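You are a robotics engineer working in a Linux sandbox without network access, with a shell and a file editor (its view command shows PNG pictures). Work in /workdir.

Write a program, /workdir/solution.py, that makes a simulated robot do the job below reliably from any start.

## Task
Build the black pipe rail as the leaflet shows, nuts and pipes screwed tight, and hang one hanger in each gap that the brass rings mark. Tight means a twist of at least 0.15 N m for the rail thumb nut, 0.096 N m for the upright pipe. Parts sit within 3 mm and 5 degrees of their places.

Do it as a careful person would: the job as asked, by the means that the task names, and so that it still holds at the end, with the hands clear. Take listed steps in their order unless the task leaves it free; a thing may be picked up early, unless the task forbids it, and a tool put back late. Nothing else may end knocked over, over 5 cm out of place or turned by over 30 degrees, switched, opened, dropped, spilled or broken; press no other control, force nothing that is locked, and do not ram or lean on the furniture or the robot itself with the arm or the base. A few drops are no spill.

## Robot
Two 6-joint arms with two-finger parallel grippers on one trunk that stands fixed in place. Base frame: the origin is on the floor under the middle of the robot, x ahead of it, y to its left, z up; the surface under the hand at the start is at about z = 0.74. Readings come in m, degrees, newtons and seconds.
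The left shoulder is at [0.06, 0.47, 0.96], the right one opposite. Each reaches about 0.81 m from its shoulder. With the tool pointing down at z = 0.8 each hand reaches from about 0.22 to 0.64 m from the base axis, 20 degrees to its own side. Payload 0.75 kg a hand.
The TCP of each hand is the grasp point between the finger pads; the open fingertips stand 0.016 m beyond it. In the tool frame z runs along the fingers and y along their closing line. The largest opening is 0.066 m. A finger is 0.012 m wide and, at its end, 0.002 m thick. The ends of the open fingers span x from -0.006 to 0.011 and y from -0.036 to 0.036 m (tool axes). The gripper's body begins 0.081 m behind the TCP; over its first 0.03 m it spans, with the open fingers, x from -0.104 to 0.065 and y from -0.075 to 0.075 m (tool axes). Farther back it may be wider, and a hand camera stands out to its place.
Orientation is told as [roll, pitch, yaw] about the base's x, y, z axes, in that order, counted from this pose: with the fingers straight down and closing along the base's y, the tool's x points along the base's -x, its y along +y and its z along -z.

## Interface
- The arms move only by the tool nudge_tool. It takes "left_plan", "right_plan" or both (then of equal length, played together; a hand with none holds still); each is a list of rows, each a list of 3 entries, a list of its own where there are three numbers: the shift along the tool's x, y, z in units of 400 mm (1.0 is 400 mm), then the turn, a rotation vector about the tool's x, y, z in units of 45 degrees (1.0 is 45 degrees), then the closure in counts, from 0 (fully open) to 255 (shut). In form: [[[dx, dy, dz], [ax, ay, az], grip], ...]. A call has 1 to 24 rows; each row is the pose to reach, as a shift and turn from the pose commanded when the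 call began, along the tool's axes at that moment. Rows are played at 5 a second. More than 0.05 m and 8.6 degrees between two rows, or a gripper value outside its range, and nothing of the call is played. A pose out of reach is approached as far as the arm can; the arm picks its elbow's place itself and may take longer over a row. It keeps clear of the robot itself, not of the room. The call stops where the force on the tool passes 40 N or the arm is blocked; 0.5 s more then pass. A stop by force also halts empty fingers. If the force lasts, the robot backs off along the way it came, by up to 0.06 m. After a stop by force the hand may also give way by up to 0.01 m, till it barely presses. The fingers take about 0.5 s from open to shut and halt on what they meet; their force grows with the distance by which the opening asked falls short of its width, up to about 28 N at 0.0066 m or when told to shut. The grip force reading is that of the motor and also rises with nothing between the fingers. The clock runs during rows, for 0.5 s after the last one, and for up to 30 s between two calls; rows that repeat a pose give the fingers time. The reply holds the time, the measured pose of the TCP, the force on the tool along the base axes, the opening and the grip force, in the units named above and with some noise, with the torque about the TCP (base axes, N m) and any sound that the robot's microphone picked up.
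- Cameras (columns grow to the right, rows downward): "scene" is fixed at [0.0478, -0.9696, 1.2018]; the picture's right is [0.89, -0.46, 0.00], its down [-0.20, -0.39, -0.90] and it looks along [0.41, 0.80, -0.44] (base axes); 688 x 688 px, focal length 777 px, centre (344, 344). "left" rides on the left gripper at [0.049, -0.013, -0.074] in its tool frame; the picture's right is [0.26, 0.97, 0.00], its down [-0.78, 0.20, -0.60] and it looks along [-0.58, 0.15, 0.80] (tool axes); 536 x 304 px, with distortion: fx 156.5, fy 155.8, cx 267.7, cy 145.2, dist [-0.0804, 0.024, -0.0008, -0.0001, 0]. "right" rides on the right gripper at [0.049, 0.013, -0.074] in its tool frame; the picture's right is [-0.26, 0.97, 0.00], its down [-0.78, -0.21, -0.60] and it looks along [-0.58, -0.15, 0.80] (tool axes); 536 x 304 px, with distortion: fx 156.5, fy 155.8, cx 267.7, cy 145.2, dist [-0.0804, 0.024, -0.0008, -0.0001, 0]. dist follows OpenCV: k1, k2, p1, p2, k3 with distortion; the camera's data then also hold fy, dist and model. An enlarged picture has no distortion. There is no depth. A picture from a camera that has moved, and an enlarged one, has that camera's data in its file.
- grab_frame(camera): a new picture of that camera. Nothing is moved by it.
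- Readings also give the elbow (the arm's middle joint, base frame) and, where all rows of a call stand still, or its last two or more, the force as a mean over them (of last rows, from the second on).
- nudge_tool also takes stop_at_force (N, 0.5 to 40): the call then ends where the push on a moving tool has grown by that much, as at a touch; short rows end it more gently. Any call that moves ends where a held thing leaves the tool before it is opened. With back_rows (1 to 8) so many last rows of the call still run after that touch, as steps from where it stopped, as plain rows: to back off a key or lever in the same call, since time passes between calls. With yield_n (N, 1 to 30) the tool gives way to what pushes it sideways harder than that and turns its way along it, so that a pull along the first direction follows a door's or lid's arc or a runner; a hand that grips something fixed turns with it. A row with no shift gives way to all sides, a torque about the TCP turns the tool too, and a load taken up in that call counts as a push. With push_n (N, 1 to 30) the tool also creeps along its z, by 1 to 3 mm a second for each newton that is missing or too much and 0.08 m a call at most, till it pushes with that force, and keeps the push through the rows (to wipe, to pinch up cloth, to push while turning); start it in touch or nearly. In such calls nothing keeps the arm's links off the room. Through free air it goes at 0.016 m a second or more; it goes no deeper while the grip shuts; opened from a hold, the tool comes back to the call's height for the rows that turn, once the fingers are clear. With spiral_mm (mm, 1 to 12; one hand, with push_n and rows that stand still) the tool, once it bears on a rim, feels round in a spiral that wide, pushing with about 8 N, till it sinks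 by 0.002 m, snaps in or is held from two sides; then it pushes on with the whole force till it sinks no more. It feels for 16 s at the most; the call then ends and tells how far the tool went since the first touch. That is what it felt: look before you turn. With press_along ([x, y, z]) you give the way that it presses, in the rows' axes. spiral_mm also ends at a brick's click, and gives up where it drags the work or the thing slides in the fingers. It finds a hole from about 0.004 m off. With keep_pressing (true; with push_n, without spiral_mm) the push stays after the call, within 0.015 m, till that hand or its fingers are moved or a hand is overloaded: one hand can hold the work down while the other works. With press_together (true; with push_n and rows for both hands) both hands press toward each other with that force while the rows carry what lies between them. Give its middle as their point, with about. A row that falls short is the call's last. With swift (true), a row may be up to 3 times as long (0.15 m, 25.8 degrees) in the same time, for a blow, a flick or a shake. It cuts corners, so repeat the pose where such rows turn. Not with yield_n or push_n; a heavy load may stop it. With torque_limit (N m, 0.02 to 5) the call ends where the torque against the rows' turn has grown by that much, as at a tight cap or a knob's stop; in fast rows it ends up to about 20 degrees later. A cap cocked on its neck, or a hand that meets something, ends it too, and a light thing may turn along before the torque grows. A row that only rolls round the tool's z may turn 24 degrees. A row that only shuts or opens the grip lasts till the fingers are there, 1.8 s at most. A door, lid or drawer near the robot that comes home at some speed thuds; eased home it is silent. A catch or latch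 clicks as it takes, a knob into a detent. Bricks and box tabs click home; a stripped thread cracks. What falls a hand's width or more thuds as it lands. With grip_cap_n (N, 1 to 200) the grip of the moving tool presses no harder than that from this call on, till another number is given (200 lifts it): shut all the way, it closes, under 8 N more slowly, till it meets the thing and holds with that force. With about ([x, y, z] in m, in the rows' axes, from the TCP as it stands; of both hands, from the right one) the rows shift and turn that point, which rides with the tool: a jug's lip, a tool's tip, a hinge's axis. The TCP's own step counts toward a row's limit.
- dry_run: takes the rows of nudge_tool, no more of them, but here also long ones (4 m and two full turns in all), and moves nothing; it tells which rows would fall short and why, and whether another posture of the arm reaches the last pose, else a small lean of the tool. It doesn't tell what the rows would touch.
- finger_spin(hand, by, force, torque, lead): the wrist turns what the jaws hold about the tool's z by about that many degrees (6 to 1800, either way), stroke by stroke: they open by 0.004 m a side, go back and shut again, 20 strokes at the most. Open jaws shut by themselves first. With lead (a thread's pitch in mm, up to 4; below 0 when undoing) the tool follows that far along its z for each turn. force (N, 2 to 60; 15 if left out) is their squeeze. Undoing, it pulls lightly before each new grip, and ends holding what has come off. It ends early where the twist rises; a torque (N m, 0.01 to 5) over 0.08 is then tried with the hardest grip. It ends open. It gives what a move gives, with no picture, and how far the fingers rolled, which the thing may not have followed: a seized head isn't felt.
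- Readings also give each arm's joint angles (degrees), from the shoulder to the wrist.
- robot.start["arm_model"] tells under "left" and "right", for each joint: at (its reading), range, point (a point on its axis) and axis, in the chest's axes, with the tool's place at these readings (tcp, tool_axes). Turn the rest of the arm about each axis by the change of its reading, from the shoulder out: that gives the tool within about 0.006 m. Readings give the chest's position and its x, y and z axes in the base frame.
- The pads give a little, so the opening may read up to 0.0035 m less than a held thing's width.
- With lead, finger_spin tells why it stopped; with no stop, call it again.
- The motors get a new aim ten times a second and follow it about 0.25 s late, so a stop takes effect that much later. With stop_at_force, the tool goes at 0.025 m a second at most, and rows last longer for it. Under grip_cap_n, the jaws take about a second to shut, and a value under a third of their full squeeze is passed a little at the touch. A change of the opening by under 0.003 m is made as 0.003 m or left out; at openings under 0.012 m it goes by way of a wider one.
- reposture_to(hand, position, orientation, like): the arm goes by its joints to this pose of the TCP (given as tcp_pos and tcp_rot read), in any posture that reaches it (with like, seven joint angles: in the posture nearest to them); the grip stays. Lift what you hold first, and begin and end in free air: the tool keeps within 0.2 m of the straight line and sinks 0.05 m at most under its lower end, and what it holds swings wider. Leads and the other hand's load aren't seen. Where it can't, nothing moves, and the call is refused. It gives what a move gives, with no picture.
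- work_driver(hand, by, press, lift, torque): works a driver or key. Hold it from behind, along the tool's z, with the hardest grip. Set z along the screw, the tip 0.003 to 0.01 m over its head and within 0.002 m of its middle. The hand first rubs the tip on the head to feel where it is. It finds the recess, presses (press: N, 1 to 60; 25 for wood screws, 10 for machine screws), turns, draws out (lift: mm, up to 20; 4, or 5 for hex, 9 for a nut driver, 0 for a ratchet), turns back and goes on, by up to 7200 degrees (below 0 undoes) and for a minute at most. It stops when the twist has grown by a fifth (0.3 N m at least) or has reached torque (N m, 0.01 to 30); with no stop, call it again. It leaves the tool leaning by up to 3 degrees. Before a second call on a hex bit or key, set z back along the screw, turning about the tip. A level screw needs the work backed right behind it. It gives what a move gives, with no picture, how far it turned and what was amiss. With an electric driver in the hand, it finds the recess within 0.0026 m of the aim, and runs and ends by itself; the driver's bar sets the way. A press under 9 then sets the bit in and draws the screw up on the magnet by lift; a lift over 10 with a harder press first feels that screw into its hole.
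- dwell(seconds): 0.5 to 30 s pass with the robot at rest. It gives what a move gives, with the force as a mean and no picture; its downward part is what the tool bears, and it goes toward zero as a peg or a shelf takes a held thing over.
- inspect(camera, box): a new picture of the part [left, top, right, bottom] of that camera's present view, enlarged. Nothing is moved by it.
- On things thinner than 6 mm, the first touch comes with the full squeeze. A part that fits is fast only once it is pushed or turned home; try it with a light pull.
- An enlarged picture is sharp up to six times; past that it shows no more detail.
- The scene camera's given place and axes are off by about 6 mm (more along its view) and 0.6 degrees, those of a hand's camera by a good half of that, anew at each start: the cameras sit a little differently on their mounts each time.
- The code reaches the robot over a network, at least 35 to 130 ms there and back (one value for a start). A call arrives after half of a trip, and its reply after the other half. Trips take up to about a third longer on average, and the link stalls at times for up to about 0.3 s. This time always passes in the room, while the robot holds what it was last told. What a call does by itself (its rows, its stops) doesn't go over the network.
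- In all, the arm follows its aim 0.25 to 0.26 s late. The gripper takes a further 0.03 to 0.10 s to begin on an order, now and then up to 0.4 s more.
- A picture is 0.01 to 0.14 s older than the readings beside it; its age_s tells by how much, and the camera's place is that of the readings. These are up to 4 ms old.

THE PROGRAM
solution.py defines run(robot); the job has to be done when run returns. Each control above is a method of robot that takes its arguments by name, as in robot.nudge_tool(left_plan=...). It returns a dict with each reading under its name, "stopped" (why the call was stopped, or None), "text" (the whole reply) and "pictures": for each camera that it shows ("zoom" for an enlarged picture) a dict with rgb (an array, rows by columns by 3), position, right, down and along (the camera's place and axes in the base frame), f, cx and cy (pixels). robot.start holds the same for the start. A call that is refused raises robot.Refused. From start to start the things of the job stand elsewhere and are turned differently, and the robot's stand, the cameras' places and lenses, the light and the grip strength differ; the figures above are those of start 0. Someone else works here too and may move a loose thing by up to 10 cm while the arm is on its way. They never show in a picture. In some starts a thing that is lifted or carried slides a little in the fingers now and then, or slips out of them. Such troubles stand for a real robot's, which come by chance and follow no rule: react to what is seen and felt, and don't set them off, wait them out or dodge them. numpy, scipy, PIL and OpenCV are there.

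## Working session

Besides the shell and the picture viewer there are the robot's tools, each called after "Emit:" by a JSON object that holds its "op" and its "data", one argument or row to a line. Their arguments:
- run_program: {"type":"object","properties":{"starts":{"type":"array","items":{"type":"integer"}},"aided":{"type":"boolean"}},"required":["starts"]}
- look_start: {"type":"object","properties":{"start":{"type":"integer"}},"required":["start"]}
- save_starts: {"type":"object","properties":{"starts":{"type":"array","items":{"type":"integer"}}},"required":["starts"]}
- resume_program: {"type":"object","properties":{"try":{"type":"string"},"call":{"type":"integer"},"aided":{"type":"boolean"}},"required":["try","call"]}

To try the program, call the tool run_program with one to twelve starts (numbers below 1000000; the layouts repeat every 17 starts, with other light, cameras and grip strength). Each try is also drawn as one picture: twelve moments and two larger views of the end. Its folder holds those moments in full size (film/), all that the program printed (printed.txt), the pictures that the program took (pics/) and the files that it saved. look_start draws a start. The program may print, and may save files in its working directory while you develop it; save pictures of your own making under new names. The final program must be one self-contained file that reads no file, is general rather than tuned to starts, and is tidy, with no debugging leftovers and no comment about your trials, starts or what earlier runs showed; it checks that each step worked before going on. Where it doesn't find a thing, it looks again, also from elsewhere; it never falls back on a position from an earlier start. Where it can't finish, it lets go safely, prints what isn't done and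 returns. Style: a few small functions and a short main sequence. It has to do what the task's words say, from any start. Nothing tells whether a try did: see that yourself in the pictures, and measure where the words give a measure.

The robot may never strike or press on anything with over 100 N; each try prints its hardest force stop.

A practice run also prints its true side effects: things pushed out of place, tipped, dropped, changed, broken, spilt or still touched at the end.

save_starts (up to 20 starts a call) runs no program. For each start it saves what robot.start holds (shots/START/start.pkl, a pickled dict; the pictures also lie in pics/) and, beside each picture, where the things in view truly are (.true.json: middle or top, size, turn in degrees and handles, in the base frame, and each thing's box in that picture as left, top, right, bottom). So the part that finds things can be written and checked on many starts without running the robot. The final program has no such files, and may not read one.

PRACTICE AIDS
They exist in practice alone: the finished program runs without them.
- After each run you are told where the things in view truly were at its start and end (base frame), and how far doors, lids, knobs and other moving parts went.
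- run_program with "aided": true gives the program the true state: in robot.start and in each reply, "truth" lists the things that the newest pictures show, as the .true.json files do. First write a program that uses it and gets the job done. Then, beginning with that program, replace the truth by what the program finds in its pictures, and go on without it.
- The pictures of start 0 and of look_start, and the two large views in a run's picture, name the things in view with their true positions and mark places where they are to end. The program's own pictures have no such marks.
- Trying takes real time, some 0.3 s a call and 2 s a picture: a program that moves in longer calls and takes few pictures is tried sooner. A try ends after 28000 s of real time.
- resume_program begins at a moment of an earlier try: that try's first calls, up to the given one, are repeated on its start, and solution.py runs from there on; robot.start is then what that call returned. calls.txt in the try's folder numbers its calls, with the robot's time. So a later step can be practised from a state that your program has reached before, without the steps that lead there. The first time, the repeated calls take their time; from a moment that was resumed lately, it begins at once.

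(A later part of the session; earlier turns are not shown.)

View /workdir/tmp/a.png

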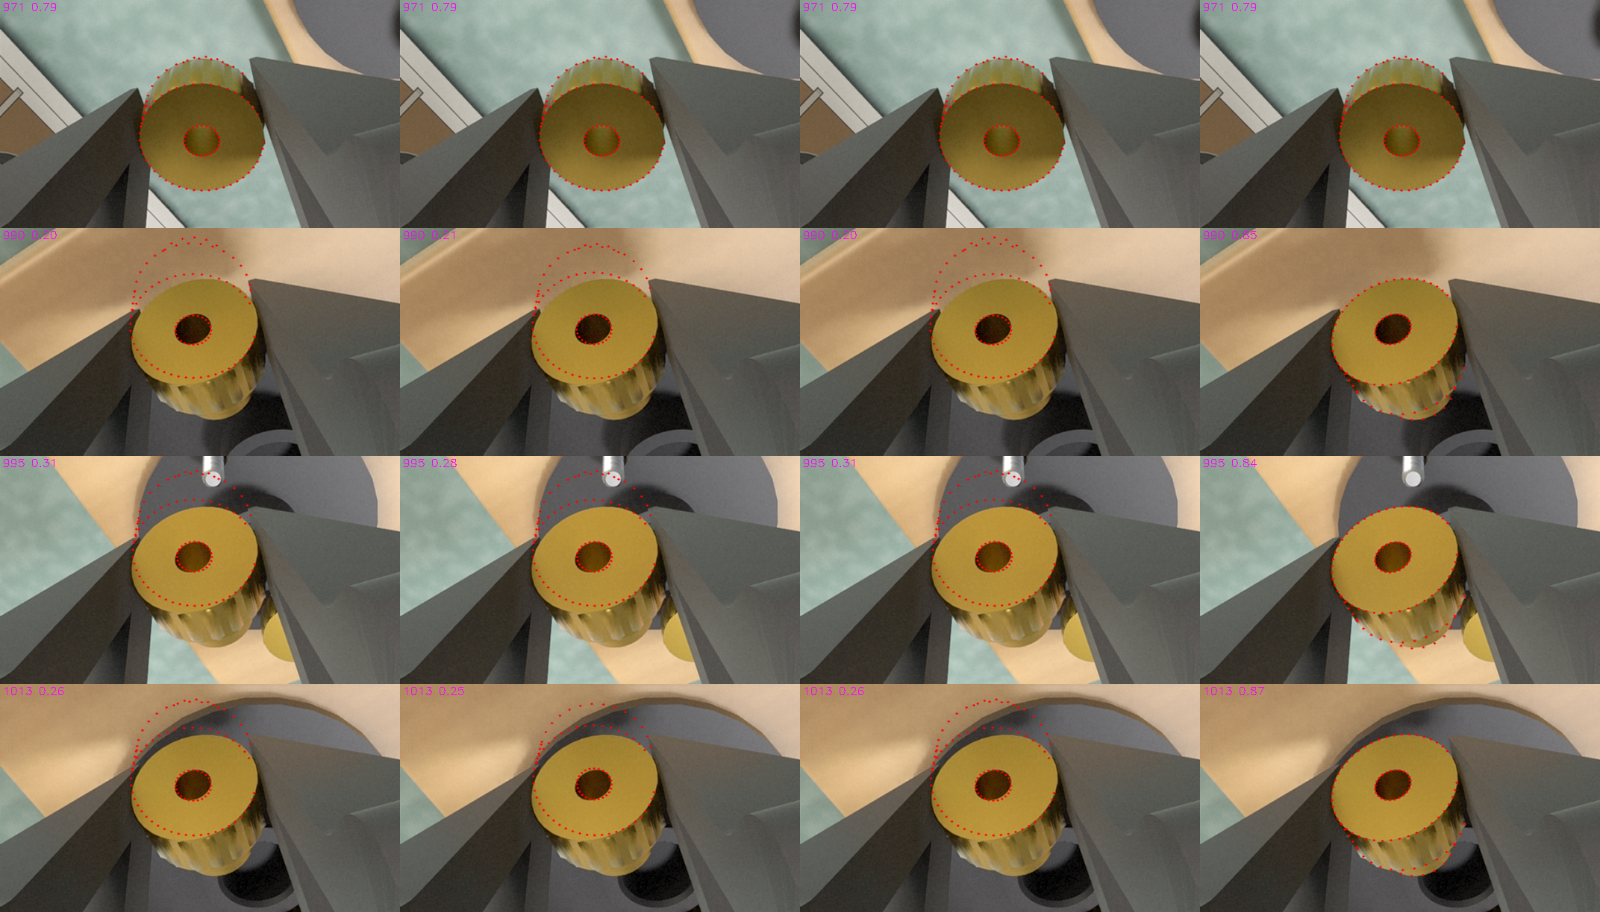

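```bash
cd /workdir; ls; ls dev; wc -l dev/*.py; cat dev/task.py
```

```text
dev
old
pics
runs
shots
solution.py
start0
tmp
__pycache__
arm.py
build.py
cal0.py
cal1.py
cal2.py
cal3.py
cal4.py
d1.py
d2.py
data.py
dbg.py
drag.py
dsum.py
edge.py
exp.py
fin.py
find.py
fs.py
geo.py
go.py
j1.py
j2.py
j3.py
kin.py
lay.py
left.py
main.py
near.py
off.py
parts.py
pic.py
plot.py
r1.py
rec.py
see.py
see_old.py
showlog.py
showplan.py
simslide.py
sub.py
sum.py
t1.py
t10.py
t11.py
t12.py
t13.py
t14.py
t15.py
t16.py
t17.py
t18.py
t19.py
t2.py
t20.py
t21.py
t22.py
t23.py
t24.py
t25.py
t26.py
t27.py
t28.py
t29.py
t3.py
t30.py
t31.py
t32.py
t33.py
t34.py
t35.py
t36.py
t37.py
t38.py
t39.py
t4.py
t40.py
t41.py
t42.py
t43.py
t44.py
t45.py
t46.py
t47.py
t48.py
t49.py
t5.py
t50.py
t6.py
t7.py
t8.py
t9.py
task.py
v1.py
v2.py
v3.py
v4.py
v5.py
v6.py
v7.py
v8.py
v9.py
views.py
vis0.py
zs.py
   270 dev/arm.py
    15 dev/build.py
    21 dev/cal0.py
    43 dev/cal1.py
    11 dev/cal2.py
    23 dev/cal3.py
    31 dev/cal4.py
    16 dev/d1.py
    33 dev/d2.py
    17 dev/data.py
    39 dev/dbg.py
    98 dev/drag.py
    13 dev/dsum.py
    25 dev/edge.py
    52 dev/exp.py
    13 dev/fin.py
    13 dev/find.py
    10 dev/fs.py
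   268 dev/geo.py
   103 dev/go.py
    12 dev/j1.py
     7 dev/j2.py
    12 dev/j3.py
    32 dev/kin.py
    29 dev/lay.py
   276 dev/left.py
    86 dev/main.py
     7 dev/near.py
    14 dev/off.py
    63 dev/parts.py
    11 dev/pic.py
     9 dev/plot.py
     5 dev/r1.py
    34 dev/rec.py
   311 dev/see.py
   212 dev/see_old.py
     7 dev/showlog.py
    17 dev/showplan.py
    24 dev/simslide.py
     2 dev/sub.py
    15 dev/sum.py
    16 dev/t1.py
    22 dev/t10.py
    30 dev/t11.py
    10 dev/t12.py
    13 dev/t13.py
     7 dev/t14.py
    16 dev/t15.py
    33 dev/t16.py
     6 dev/t17.py
    10 dev/t18.py
     6 dev/t19.py
    13 dev/t2.py
    28 dev/t20.py
    13 dev/t21.py
    16 dev/t22.py
    16 dev/t23.py
     7 dev/t24.py
    16 dev/t25.py
    17 dev/t26.py
    23 dev/t27.py
     7 dev/t28.py
     9 dev/t29.py
    13 dev/t3.py
     6 dev/t30.py
    12 dev/t31.py
     8 dev/t32.py
    14 dev/t33.py
    21 dev/t34.py
    19 dev/t35.py
    22 dev/t36.py
    30 dev/t37.py
    13 dev/t38.py
    16 dev/t39.py
    21 dev/t4.py
    27 dev/t40.py
    15 dev/t41.py
    13 dev/t42.py
    12 dev/t43.py
    21 dev/t44.py
    10 dev/t45.py
    40 dev/t46.py
    17 dev/t47.py
     4 dev/t48.py
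    11 dev/t49.py
    15 dev/t5.py
    13 dev/t50.py
    23 dev/t6.py
    12 dev/t7.py
    13 dev/t8.py
     9 dev/t9.py
   558 dev/task.py
    12 dev/v1.py
    13 dev/v2.py
    12 dev/v3.py
    21 dev/v4.py
     7 dev/v5.py
    14 dev/v6.py
    32 dev/v7.py
    18 dev/v8.py
     5 dev/v9.py
    12 dev/views.py
    57 dev/vis0.py
    10 dev/zs.py
  3854 total
from drag import *

# ---------------------------------------------------------------- taking and placing with the right hand; heights are in mm

SAFE = 0.97
PLATFORM = np.array([(0.19, y, z) for y in np.arange(-0.7, 0.7, 0.01) for z in (0.78, 0.83)])
BASE_TOP = np.array([(x, y, 0) for x in range(-164, 165, 8) for y in range(-64, 65, 8)]) * MM
SMALL = "nut", "collar"

# How a part is held: the fingertips' height on it and their offset, its width, the opening, and the hand's turns.
# How it goes in: its turns, its holes, the heights over its place of the rim and of letting go, and the twist that it needs.
Handling = namedtuple("Handling", "tips aside width opening grips turns holes rim lowest torque")
HANDLING = {"flange": Handling(7, -2.5, 27.5, 36, (0, 180), (0, 180), [(0, STUD, 0), (0, -STUD, 0)], 21, -1, 0),
            "nut": Handling(8, -1, 23, 36, ROUND, ROUND, [(0, 0, 0)], 16, 8, 0.15),
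            "pipe": Handling(120, -2.5, 16.5, 54, ROUND, ROUND, [(0, 0, 0)], 11, 4, 0.096),
            "collar": Handling(8, -2.5, 24.5, 38, ROUND, ROUND, [(0, 0, 0)], 139, 45, 0),
            "brace": Handling(-6, 10, 43.5, 60, (0, 180), (0, 180), [(POST, 0, 0), (-POST, 0, 0)], 119, -1, 0)}
def R(a,b): return (to_vector(inv(a)@b)*np.repeat([1e3,1/DEG],3)).round(1)  #D


class Job:
    """The two arms and what is known of the work: the base's pose, what is built on it, and what lies about."""

    def __init__(self, robot):
        self.right, self.left = Arm(robot, "right"), Arm(robot, "left")
        self.base, self.built = pose(0.42, -0.15, TABLE + BOARD, yaw=90), BASE
        self.needed = 2 * ["flange", "nut", "nut", "pipe", "collar"] + ["brace"]
        self.things, self.bumps, self.clutter, self.edge = [], [], None, None
        self.anchor, self.across, self.next_hanger, self.retrying = None, None, None, False

    def obstacles(self):
        loose = [apply(T, SHAPES[name].points()) for name, T in self.things]
        return np.concatenate(loose + [apply(self.base, np.r_[self.built.points(), BASE_TOP]), PLATFORM])

    def rims(self):
        """Points on the rims of the trays."""
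        trays = cv2.morphologyEx(self.clutter, cv2.MORPH_OPEN, np.ones((21, 21)))
        return np.insert(AREA[trays > cv2.erode(trays, np.ones((3, 3)))], 2, TRAY_RIM, axis=1)

    def known(self):
        return join([self.built.at(self.base)] + [SHAPES[name].at(T) for name, T in self.things])

    def screen(self):
        """What is built, in the right tool's frame."""
        return self.built.at(inv(self.right.tool) @ self.base)

    def close_up(self, look, guess):
        name, rest, _ = look.parts[0]
        return self.right.look(apply(guess @ rest, SHAPES[name].points()), 15 * MM, self.screen())

    def loose(self, name):
        return [T for thing, T in self.things if thing == name]

    def missing(self):
        return Counter(self.needed) - Counter(name for name, _ in self.things)

    def add(self, least, match, name, T):
        """Adds a part to the things if it matches well enough and is no piece of something known. Tells whether it matches."""
        SEEN(self.right,self.right.last,SHAPES[name],T,match if match<1.1 else match/1e3)  #D
        if match > least and not inside(self.known(), name, T):
            self.things = [thing for thing in self.things if not inside(SHAPES[name].at(T), *thing)] + [(name, T)]
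        return match > least


def survey(job, turn):
    """Looks at all that the right hand can reach and adds the standing parts to the things. Gives the pictures."""
    arm, pictures = job.right, []
    for x, y, yaw in SURVEY:
        arm.travel(arm.drawn_in(hand_pose(x, y, 1.02, yaw + turn, -15)), 1.02)
        pictures.append(arm.look())
        for look in STANDING if job.needed else []:
            for guess in unknown_spots(pictures[-1], look, job.base, job.known):
                job.add(look.least, *identify([job.close_up(look, guess)], look, guess))
    return pictures


def search_fallen(job, pictures):
    """Looks from two sides at each spot of the pictures that may be a missing part."""
    arm = job.right
    for look in FALLEN:
        tried = [(0, 0)]
        for guess in (guess for picture in pictures for guess in unknown_spots(picture, look, job.base, job.known)):
            names = {name for name, _, _ in look.parts} & set(job.missing())
            if not names:
                break
            if norm(tried - guess[:2, 3], axis=1).min() > 0.01:
                tried.append(guess[:2, 3])
                views = []
                for aside in -0.06, 0.06:
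                    arm.travel(arm.drawn_in(hand_pose(max(guess[0, 3], 0.27), guess[1, 3] + aside, 0.98, 0, -4)), 0.98)
                    views.append(job.close_up(look, guess))
                if not job.add(look.least, *identify(views, look, guess)) and look.cue is brass:
                    job.add(200, *identify_tumbled(views, names, guess))


def look_round(job):
    """Finds the loose parts, from other sides too if some are missing."""
    job.things, pictures = [], []
    for turn in 0, 40, -40:
        pictures += survey(job, turn)
        search_fallen(job, pictures[-len(SURVEY):])
        print('survey',' '.join('%s(%d,%d%s)'%(n[0],*T[:2,3]*1e3,' %.1f'%T[2,2] if T[2,2]<.98 else '') for n,T in sorted(job.things,key=lambda t:t[0])))  #D
        if not job.missing():
            break
    job.clutter, job.edge = clutter(pictures, job.base)


def pinch(tips, yaw, aside, tilt=0):
    """The tool's pose in a part's frame with the fingertips at this height, tilted about the pads."""
    return hand_pose(0, 0, (tips + 7) * MM, yaw, tilt) @ pose(aside * MM, 0, -9 * MM)


def best_of(arm, tools, opening, points, favour=0):
    """The index of the tool's pose that is within reach, clear of the points and the robot, and tilts and turns the wrist least."""
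    hand = fingers(opening * MM) + PALM + CAMERA

    def merit(tool):
        return min(hand.distance(apply(inv(tool), points)), 0.012) - 0.2 * tool[2, 2] - 0.01 * arm.strain(tool)
    merits = np.array([merit(tool) for tool in tools]) + favour
    for k in np.argsort(-merits):
        if merits[k] > -np.inf and arm.clears_body(tools[k]):
            return k
    raise Trouble("the hand does not get there")


def lower(arm, goal, push=9):
    """Steps straight down to the goal, or until something holds the hand up. Gives how many mm it fell short."""
    free, leading, owed = arm.force[2], np.array([0, 1, 1, 0, 1, 0]), 0
    left = (arm.tool[2, 3] - goal[2, 3]) / MM
    l0=left  #D
    while left > 0.5 and owed < push and arm.force[2] - free < push:
        aim = max(left - 3.5, -0.5)
        arm.step(above(goal, aim), leading)
        left, leading = (arm.tool[2, 3] - goal[2, 3]) / MM, 1
        owed = 0.9 * owed + left - aim
    print('  lower %.1f left %.1f owed %.1f dF %.1f'%(l0,left,owed,arm.force[2]-free),arm.miss(goal).round(1))  #D
    return left


def holding(arm):
    """Whether the hand still holds its load."""
    if arm.load and abs(arm.gap / MM - arm.load.width) > 3:
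        arm.load = None
    return bool(arm.load)


def seize(arm, name, T, hand, width):
    """Shuts the fingers on the part at T, which they centre, and lifts it. The hand is the tool's intended pose on the part."""
    off = to_vector(inv(T @ hand) @ arm.tool) * (1, 0, 1, 0, 1, 0)
    gap = arm.grip(0)
    arm.load = Load(name, inv(hand @ from_vector(off)), gap if 0.55 * width < gap < 1.25 * width else width, arm.tool)
    arm.move(above(arm.tool, 40), 10 * MM)
    if not holding(arm):
        raise Trouble(f"the {name} is not in the hand")


def let_go(arm, opening, rise):
    arm.load = None
    arm.grip(opening, leading=0)
    arm.move(arm.drawn_in(above(arm.tool, rise)), 15 * MM)


def upright(T):
    return T[2, 2] > 0.7


def grip_point(name, T):
    """A level pose at the point of the part where the pads go. Its x runs toward the top of a part that has fallen."""
    if not upright(T):
        return pose(*middle_of(name, T), yaw=np.arctan2(T[1, 2], T[0, 2]) / DEG)
    lowest = (TRAY_RIM if name in SMALL else TRAY) - T[2, 3]
    return pose(*apply(T, (0, 0, max(HANDLING[name].tips * MM, lowest) + 7 * MM)), yaw=yaw_of(T))


def grips(name, T, turning):
    """The tool's poses about the grip point, and how much each is favoured.

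    For turning a part, the hand leans toward its top. To a pipe that has rolled far off, it may lean sideways."""
    how, lies = HANDLING[name], abs(T[2, 2]) < 0.7
    yaws = how.grips if upright(T) or name in SMALL else (0, 180)
    ways = [(yaw, tilt, -0.006 * lies * abs(np.sin(2 * yaw * DEG))) for yaw in yaws for tilt in (0, 12, -12, 22, -22, 35, -35)]
    if turning:
        for yaw in ROUND if not lies else [0] if name == "nut" else [0, 180]:
            ways += [(yaw, -35, 0.046), (yaw + 180, 35, 0.046)]
    ways = [(pinch(-7, yaw, how.aside, tilt), favour) for yaw, tilt, favour in ways]
    if lies and name == "pipe":
        ways += [(pose(roll=lean) @ pinch(-4, yaw, how.aside, tilt), -0.02)
                 for lean in (12, -12, 21, -21, 30, -30) for yaw in yaws for tilt in (0, 20, -20)]
    return zip(*ways)


def reach_for(job, name, seen):
    """Lowers the open fingers round a part. Gives its pose, the tool's pose on it, and the mm by which the hand fell short."""
    arm, how, shape, point = job.right, HANDLING[name], SHAPES[name], grip_point(name, seen)
    hands, favour = grips(name, seen, not upright(seen) and aboard(job.base, seen))
    gap, rims = (how.opening, []) if upright(seen) else (how.width + 7, [job.rims()])
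    hand = hands[best_of(arm, [point @ hand for hand in hands], gap, np.vstack([job.obstacles(), *job.bumps, *rims]), favour)]
    over = (apply(seen, shape.points())[:, 2].max() - point[2, 3]) / MM + 9
    arm.grip(how.opening if upright(seen) else how.width + 12)
    arm.travel(above(point @ hand, over + 25), SAFE)
    turns = (0,) if abs(seen[2, 2]) > 0.7 and how.grips is ROUND else (-4, 0, 4)
    T, share = sight(arm, shape, seen, load=job.screen(), turns=turns, spread=(5, 5, 3, 2, 2, 4), pivot=point)
    print('take',name,(T[:3,3]*1e3).round(1),R(seen,T),'%.2f'%share,'tilt %.0f'%(np.arccos(-.99999*hand[2,2])/DEG),'' if upright(T) else 'yaw %.0f'%yaw_of(hand@DOWN))  #D
    if share < 0.45 and (upright(seen) or name not in SMALL):
        raise Trouble(f"the {name} is no longer where it was")
    T = T if share >= 0.45 else seen
    goal = grip_point(name, T) @ hand
    arm.arrive(above(goal, over), (1, 2, 1))
    short = lower(arm, goal)
    job.bumps.append(apply(arm.tool, [(0.003, side * arm.gap / 2, 0.016) for side in (1, -1)]))
    if short > 3:
        arm.grip(how.width + 4, leading=0)
        short = lower(arm, goal, 6)
    return T, goal, short


def take(job, name, seen):
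    """Picks up the part that was seen at this pose. Where the fingers land on something, it tries from other sides."""
    arm = job.right
    job.things = [thing for thing in job.things if thing[1] is not seen]
    for allowed in (6, 7, 9, 12) if name in SMALL else (6, 9):
        T, goal, short = reach_for(job, name, seen)
        if short < allowed:
            break
        let_go(arm, HANDLING[name].width + 6, 50)
    else:
        raise Trouble(f"the fingers do not get round the {name}")
    if upright(T):
        T = grip_point(name, T) @ pose(z=-norm((grip_point(name, T) - T)[:3, 3]))
    elif name != "nut" and T[:3, 2] @ arm.tool[:3, 2] > 0:
        T = T @ pose(z=SHAPES[name].points()[:, 2].max(), roll=180)
    seize(arm, name, T, inv(T) @ goal, HANDLING[name].width)
    job.bumps = []


def in_hand(arm):
    """Learns how the load truly sits in the hand; it may have slid, swung or turned between the pads."""
    if not holding(arm):
        raise Trouble("the part has left the hand")
    shape = SHAPES[arm.load.name]
    points = apply(arm.load.held, shape.points())
    points = points[points[:, 0] < 0.04]
    far = norm(points, axis=1)
    details = [points] if far.max() < 0.08 else [points[far < 0.05], points[far > far.max() - 0.04]]
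    pictures = [arm.look(apply(arm.tool, some), 8 * MM) for some in details]
    T, share, pads = None, -1, arm.tool @ pose(z=12 * MM, roll=90)
    for span, swing, enough in (6, 1, 0.75), ((5, 24, 0), 1, 0.45), (6, 3, 0):
        turns = swing * np.linspace(-12, 12, 2 * swing * int(far.max() / 0.006) + 1)
< truncated lines 469-477 >
...e,k+1-len(pictures))  #D
    d=R(arm.tool @ arm.load.held,T); (abs(d).max()>.8 or share<.6) and print('  inhand',d,'%.2f'%share,arm.gap)  #D
    if share > 0.35:
        arm.load = arm.load._replace(held=inv(arm.tool) @ T)


def tool_for(arm, T):
    """The tool's pose that has the load at T."""
    return T @ inv(arm.load.held)


def carry(job, goal):
    """Takes the load to the tool's goal, no higher than it takes for it and the hand to clear what stands near the way."""
    arm, points, heights = job.right, job.obstacles(), []
    off = cdist(points[:, :2], np.linspace(arm.tool[:2, 3], goal[:2, 3], 30)).min(1)
    for body in apply(arm.load.held, SHAPES[arm.load.name].points()), [(-0.104, 0, -0.081), (0.075, 0, -0.062)]:
        swept = np.concatenate([body @ T[:3, :3].T for T in (arm.tool, goal)])
        near = off < norm(swept[:, :2], axis=1).max() + 0.04
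        heights.append(points[near, 2].max(initial=0.785) - swept[:, 2].min() + 0.02)
    arm.travel(goal, max(heights))


def turned_to_suit(job, place, turns):
    """The place on the base, turned in the way that suits the loaded hand best."""
    arm, how = job.right, HANDLING[job.right.load.name]
    places = [place @ pose(yaw=yaw) for yaw in turns]
    tools = [tool_for(arm, above(job.base @ T, how.lowest * (place[2, 3] > 0.01))) for T in places]
    return places[best_of(arm, tools, how.opening, job.obstacles())]


def set_down(job):
    """Sets the load on a free spot of the base: as near to upright as the hand can lean there, else lying across it."""
    in_hand(job.right)
    arm, (name, held, _, home), points = job.right, job.right.load, job.obstacles()
    up, lean = held[:3, 2] if abs(held[2, 2]) > 0.5 else home[2, :3], 42 if name in SMALL else 65
    tools = [hand_pose(0, 0, 0, yaw, np.clip(np.arctan2(-up[0], -up[2]) / DEG, -lean, lean)) for yaw in ROUND]
    tools = [tool for tool in tools if abs((tool @ held)[:3, 2] @ job.base[:3, 0]) < 0.25]
    spots = apply(job.base, [(x, y, 0) for x in (0, -0.05, 0.05) for y in (-0.03, 0.03)])
    spot = spots[cdist(spots[:, :2], points[points[:, 2] > job.base[2, 3] + 2 * MM, :2]).min(1).round(3).argmax()]
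    bodies = [apply(tool @ held, SHAPES[name].points()) for tool in tools]
    tools = [pose(*spot - (*body[:, :2].mean(0), body[:, 2].min())) @ tool for body, tool in zip(bodies, tools)]
    inward = [0.01 * (tool @ held)[:2, 2] @ unit(arm.pivots[0, :2] - spot[:2]) for tool in tools]
    goal = tools[best_of(arm, tools, HANDLING[name].opening, points, inward)]
    carry(job, above(goal, 25))
    arm.arrive(above(goal, 6), (3, 2, 2))
    lower(arm, above(goal, -2), 6)
    let_go(arm, HANDLING[name].opening, 45)
    look_round(job)


def fetch(job, name):
    """Takes a loose part from above. One that has fallen or stands awkwardly is brought onto the base and stood up there first."""
    for _ in range(6):
        fallen = [(other, T) for other, T in job.things if other in SMALL and not upright(T)]
        things = [(name, T) for T in job.loose(name)] or fallen
        if not things:
            break
        take(job, *max(things, key=lambda thing: 2 * upright(thing[1]) + aboard(job.base, thing[1]) + thing[1][1, 3]))
        if job.right.load.name == name and job.right.load.held[2, 2] < -0.97:
            return
        set_down(job)
    raise Trouble(f"no standing {name} is to be seen")


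# ---------------------------------------------------------------- sliding the base to where the arms reach it

def hindrances(job):
    """The clutter, in which small parts count little: they can ride on the base."""
    job.clutter[beyond_box(cells_in(job.base), 0.34, 0.14) < 0] = 0
    cells = job.clutter.copy()
    for name, T in job.things:
        if name in SMALL:
            cells[norm(cells_in(T), axis=-1) < 0.02] *= 0.1
    return cells


def in_the_way(job, path):
    """The small parts that the base would meet along the path, or that would roll off it."""
    return [(name, T) for name, T in job.things
            if name in SMALL and not (upright(T) and aboard(job.base, T)) and any(aboard(base, T, 0.025) for base in path)]


def slide(job, handles, misplaced):
    """Pulls the base by the handles until it is placed well enough."""
    arm, reach = job.right, 0.58
    for _ in range(20):
        plan = plan_slide(hindrances(job), job.base, handles.points, arm.pivots[0, :2], reach, misplaced)
        print('base',job.base[:2,3].round(3),round(yaw_of(job.base)),'off %.3f'%misplaced(np.array([[*job.base[:2,3],yaw_of(job.base)]]))[0],'plan',''.join(str(norm(handles.points-m[:2],axis=1).argmin()) for m in plan))  #D
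        if not len(plan):
            return
        path = first_pull(job.base, plan, handles.trail)
        if in_the_way(job, path):
            take(job, *max(in_the_way(job, path), key=lambda thing: aboard(job.base, thing[1])))
            set_down(job)
            continue
        if not pull(arm, handles.holds(arm, path, plan[0, :2]), handles.opening):
            reach = max(reach - 0.015, 0.535)
        before, job.base = job.base, find_base(arm, job.built, path[-1])
        job.things = [(name, job.base @ inv(before) @ T if aboard(before, T) else T) for name, T in job.things]
    raise Trouble("the base does not come to its place")


def slide_to_right_hand(job):
    slide(job, STUDS, lambda places: overreach(places, job.right, [(POST, 0), (-POST, 0)], 0.545, (-3, 22), job.edge))
    job.base = job.anchor = job.base @ pose(yaw=180 * (job.base[0, 0] < 0))


def slide_to_left_hand(job):
    wrists = [(0.081, 0.174), (-0.081, 0.174)]
    look_round(job)
    slide(job, BRACE_ENDS, lambda places: overreach(places, job.left, wrists, 0.565, (8, 25), job.edge))


# ---------------------------------------------------------------- building with the right hand

VIEWS = [(-0.04, 0.04), (-0.04, -0.06)], [(0, 0)]
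BRACE_VIEWS = (0.01, 0, 0, 0, 0, 90), (-0.06, 0.14), (-0.06, -0.11)
SWINGS = [0.45, -0.45, 0.85, -0.85, 0, 1.2, -1.2]


def pictures_of_ends(job, screen):
    """Pictures of the end or ends of the work that the right camera faces; the screen, in the tool's frame, hides some of it."""
    arm, points = job.right, job.built.points()
    x = apply(inv(job.base) @ arm.tool, (-0.05, 0, 0))[0]
    return [arm.look(apply(job.base, points[end * points[:, 0] > 0.08]), 15 * MM, screen) for end in (1, -1) if end * x > -0.03]


def refit_base(job, pictures, place):
    """Learns the base's pose anew from pictures taken near the place."""
    for span, turns in (10, (-2, 0, 2)), (35, range(-9, 10, 3)):
        T, share = fit(pictures, job.built, job.base, span, turns, (5, 5, 1.5, 0.2, 0.2, 2), job.base @ place)
        for k,p in enumerate(pictures): SEEN(job.right,p,job.built,T,share,k+1-len(pictures))  #D
        d=R(job.base@place,T@place); (abs(d).max()>1 or share<.6) and print('  post',d,'%.2f'%share)  #D
        if share > 0.55:
            break
    if share < 0.45:
        raise Trouble("the base is not where it was")
    job.base = level(T)


def depths(job, place):
    """How far each hole of the held part is past its rim."""
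    arm, how = job.right, HANDLING[job.right.load.name]
    off = inv(job.base @ place) @ arm.tool @ arm.load.held
    over = norm(off[:2, 3]) < (20 if arm.load.name == "brace" else 4.5) * MM
    return np.where(over, how.rim - apply(off, how.holes)[:, 2] / MM, -np.inf)


def enter(job, place, views):
    """Looks at the place from these sides, then brings the held part a little way past the rim; on the rim, it feels for the hole."""
    arm, name = job.right, job.right.load.name
    rim, pictures = HANDLING[name].rim, []
    for aside in views:
        view = arm.drawn_in(tool_for(arm, above(job.base @ place, rim + 25)) @ pose(*aside))
        arm.move(view) if pictures else carry(job, view)
        pictures += pictures_of_ends(job, SHAPES[name].at(arm.load.held))
    in_hand(arm)
    refit_base(job, pictures, place)
    arm.arrive(tool_for(arm, above(job.base @ place, rim + 1.5)))
    print('  at',R(job.base@place,arm.tool@arm.load.held))  #D
    if lower(arm, tool_for(arm, above(job.base @ place, rim - 7))) > 3.5 and name not in ("pipe", "brace"):
        arm.play([arm.angles + arm.slack] * 2, may_stop=True, push_n=8, spiral_mm=4)
        refit_base(job, pictures_of_ends(job, SHAPES[name].at(arm.load.held)), place)
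        print('  spiral',R(job.base@place,arm.tool@arm.load.held),arm.force)  #D


def swing_in(job, place, turn):
    """With one hole of the brace on its pipe, swings the other end by some degrees and presses it down."""
    arm = job.right
    T = arm.tool @ arm.load.held
    pivot = pose(*apply(T, (np.copysign(POST, -T[2, 0]), 0, 0)))
    T = pivot @ pose(yaw=yaw_of(job.base @ place) - yaw_of(T) + turn) @ inv(pivot) @ T
    for goal in T, above(level(T), -0.4):
        arm.move(tool_for(arm, goal), 4 * MM)
        arm.step(tool_for(arm, goal))
        print('  swing',turn,R(job.base@place,arm.tool@arm.load.held))  #D


def sink(job, place, jams):
    """Levels and lowers the part that has entered. Where it jams, it is eased up, to go on along another line."""
    arm = job.right
    goal = above(job.base @ place, HANDLING[arm.load.name].lowest)
    if jams:
        goal[:2, 3] += turned(np.array([0.7 * MM * (jams > 1), 0]), 137 * jams)
    else:
        goal[:2, 3] = (arm.tool @ arm.load.held)[:2, 3]
    if lower(arm, tool_for(arm, goal)) > 3.5:
        arm.move(above(arm.tool, 14), 5 * MM)
        arm.move(above(arm.tool, -4), 5 * MM)


def put(job, name, place):
    """Fetches a part, unless it is in the hand, and lowers it to its place. Gives the pose at which it is held there."""
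    arm, how = job.right, HANDLING[name]
    if not holding(arm):
        fetch(job, name)
    place, jams, swings = turned_to_suit(job, place, how.turns), 0, SWINGS * (name == "brace")
    for k in range(10 + len(swings)):
        least, most = np.sort(depths(job, place))[[0, -1]]
        if least > (3.5 if most < 14 else 6):
            sink(job, place, jams)
            jams += 1
        elif most > 3.5 and swings:
            swing_in(job, place, swings.pop(0))
        else:
            enter(job, place, BRACE_VIEWS if name == "brace" else VIEWS[k % 2])
        in_hand(arm)
        print('  in',R(job.base@place,arm.tool@arm.load.held))  #D
        if depths(job, place).min() > min(how.rim - how.lowest - 3.5, 40 if jams > 5 else np.inf):
            return level(arm.tool @ arm.load.held)
    raise Trouble(f"the {name} does not go in")


def regrip(arm, name, T, wrist):
    """Lets go of the part near T, turns the wrist back above it, and takes it anew on the wrist's axis. Gives its pose."""
    how = HANDLING[name]
    let_go(arm, how.opening, 24)
    arm.roll(wrist - arm.reaching(level(arm.tool @ DOWN) @ DOWN, arm.angles)[5], torque_limit=0.4)
    T, share = sight(arm, SHAPES[name], T, 7, spread=(1.5, 1.5, 2, 0.5, 0.5, 0.1))
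    if share < 0.5:
        raise Trouble(f"the {name} is not where it was left")
    goal = pose(*T[:3, 3], yaw=yaw_of(arm.tool @ DOWN)) @ pinch(max(how.tips, 16), 0, 0)
    arm.arrive(goal, (0.9, 1.1, 1))
    print('  regrip %.2f'%share,arm.miss(goal).round(1),end='')  #D
    if abs(arm.grip(0) - how.width) > 3:
        raise Trouble(f"the fingers missed the {name}")
    return level(T)


def wring(arm, steps):
    """Turns on in small steps while the fingers slip, but not till they walk off. Gives the second highest twist."""
    arm.step(above(arm.tool, -1), leading=0)
    start, gap, twists = arm.tool[:2, 3], arm.gap, []
    while len(twists) < 2 or len(twists) < steps and norm(arm.tool[:2, 3] - start) < 2 * MM and arm.gap > gap - 1 * MM:
        arm.roll(6)
        twists.append(arm.twist)
    print(twists,end='')  #D
    return sorted(twists)[-2]


def screw(job, name, T, place):
    """Turns the part at T in, stroke by stroke, until it takes well over its twist. Nuts are drawn back to hold the base in place."""
    arm, running, peaks, wrist = job.right, [], [], -165
    T[2, 3] = min(T[2, 3], (job.base @ place)[2, 3] + THREAD)
    for _ in range(24):
        T = regrip(arm, name, T, wrist)
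        print((inv(job.base@place)@T)[:3,3].round(4)*1e3,end=' ')  #D
        if not peaks:
            drift = (T - job.anchor @ place)[:2, 3] * (name == "nut" and len(running) > 0)
            arm.step(pose(*-unit(drift) * min(norm(drift), 4 * MM), -2 * MM) @ arm.tool, leading=0)
        if peaks or arm.roll(120 - arm.angles[5], 14, torque_limit=0.06):
            peak = wring(arm, 4 if peaks else 6) - np.mean(running + [0.13])
            peaks = peaks + [peak] if peak > 0.05 else []
        else:
            running.append(arm.twist)
            print('free',arm.twist,end='')  #D
        print()  #D
        T[:2, 3] = arm.tool[:2, 3]
        if len(peaks) > 3 or len(peaks) > 1 and max(peaks) > 1.3 * HANDLING[name].torque:
            return
        crosswise = arm.angles[5] + yaw_of(inv(job.base) @ arm.tool @ DOWN) - 105
        wrist = (crosswise + 165) % 180 - 165 if peaks else -165
    raise Trouble(f"the {name} does not get tight")


def part_at(job, name, place):
    """Looks from above for a part on its place. Gives its pose, or None."""
    arm = job.right
    refit_base(job, pictures_of_ends(job, SHAPES[name].at(inv(arm.tool) @ job.base @ place)), place)
    T, share = sight(arm, SHAPES[name], job.base @ place, 4, load=job.screen(), spread=(1, 1, 3, 3, 3, 2))
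    print(name,R(job.base@place,T),'%.2f'%share,'drift',R(job.anchor,job.base)[[0,1,5]])  #D
    return T if share > 0.45 else None


def seated(job, place, T):
    off = to_vector(inv(job.base @ place) @ T)
    return norm(off[:2]) < 3 * MM and abs(off[2]) < 4 * MM and norm(off[3:5]) < 5 * DEG


def fit_part(job, name, place):
    """Puts a part on its place on the base, screws it tight if it has a thread, and checks it."""
    arm, how, T = job.right, HANDLING[name], None
    clear = max(how.rim - how.lowest - how.tips + 15, 45)
    elsewhere = [T for T in job.loose(name) if norm((T - job.base @ place)[:2, 3]) > 0.015]
    if not holding(arm) and len(elsewhere) < job.needed.count(name):
        views = [above(job.base @ place @ pinch(how.tips, yaw, 0), how.lowest + clear) for yaw in how.grips]
        arm.travel(views[best_of(arm, views, OPEN, job.obstacles())], SAFE)
        T = part_at(job, name, place)
    if T is not None:
        job.things = [thing for thing in job.things if norm(thing[1][:2, 3] - T[:2, 3]) > 0.015]
        if not how.torque and not seated(job, place, T):
            take(job, name, T)
    if T is None or arm.load:
        T = put(job, name, place)
    if how.torque:
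        screw(job, name, T, place)
    let_go(arm, how.width + 5 if name == "flange" else how.opening, clear)
    T = part_at(job, name, place)
    if T is None or not seated(job, place, T):
        raise Trouble(f"the {name} does not sit on its place")
    job.built += SHAPES[name].at(place)
    job.needed.remove(name)
```

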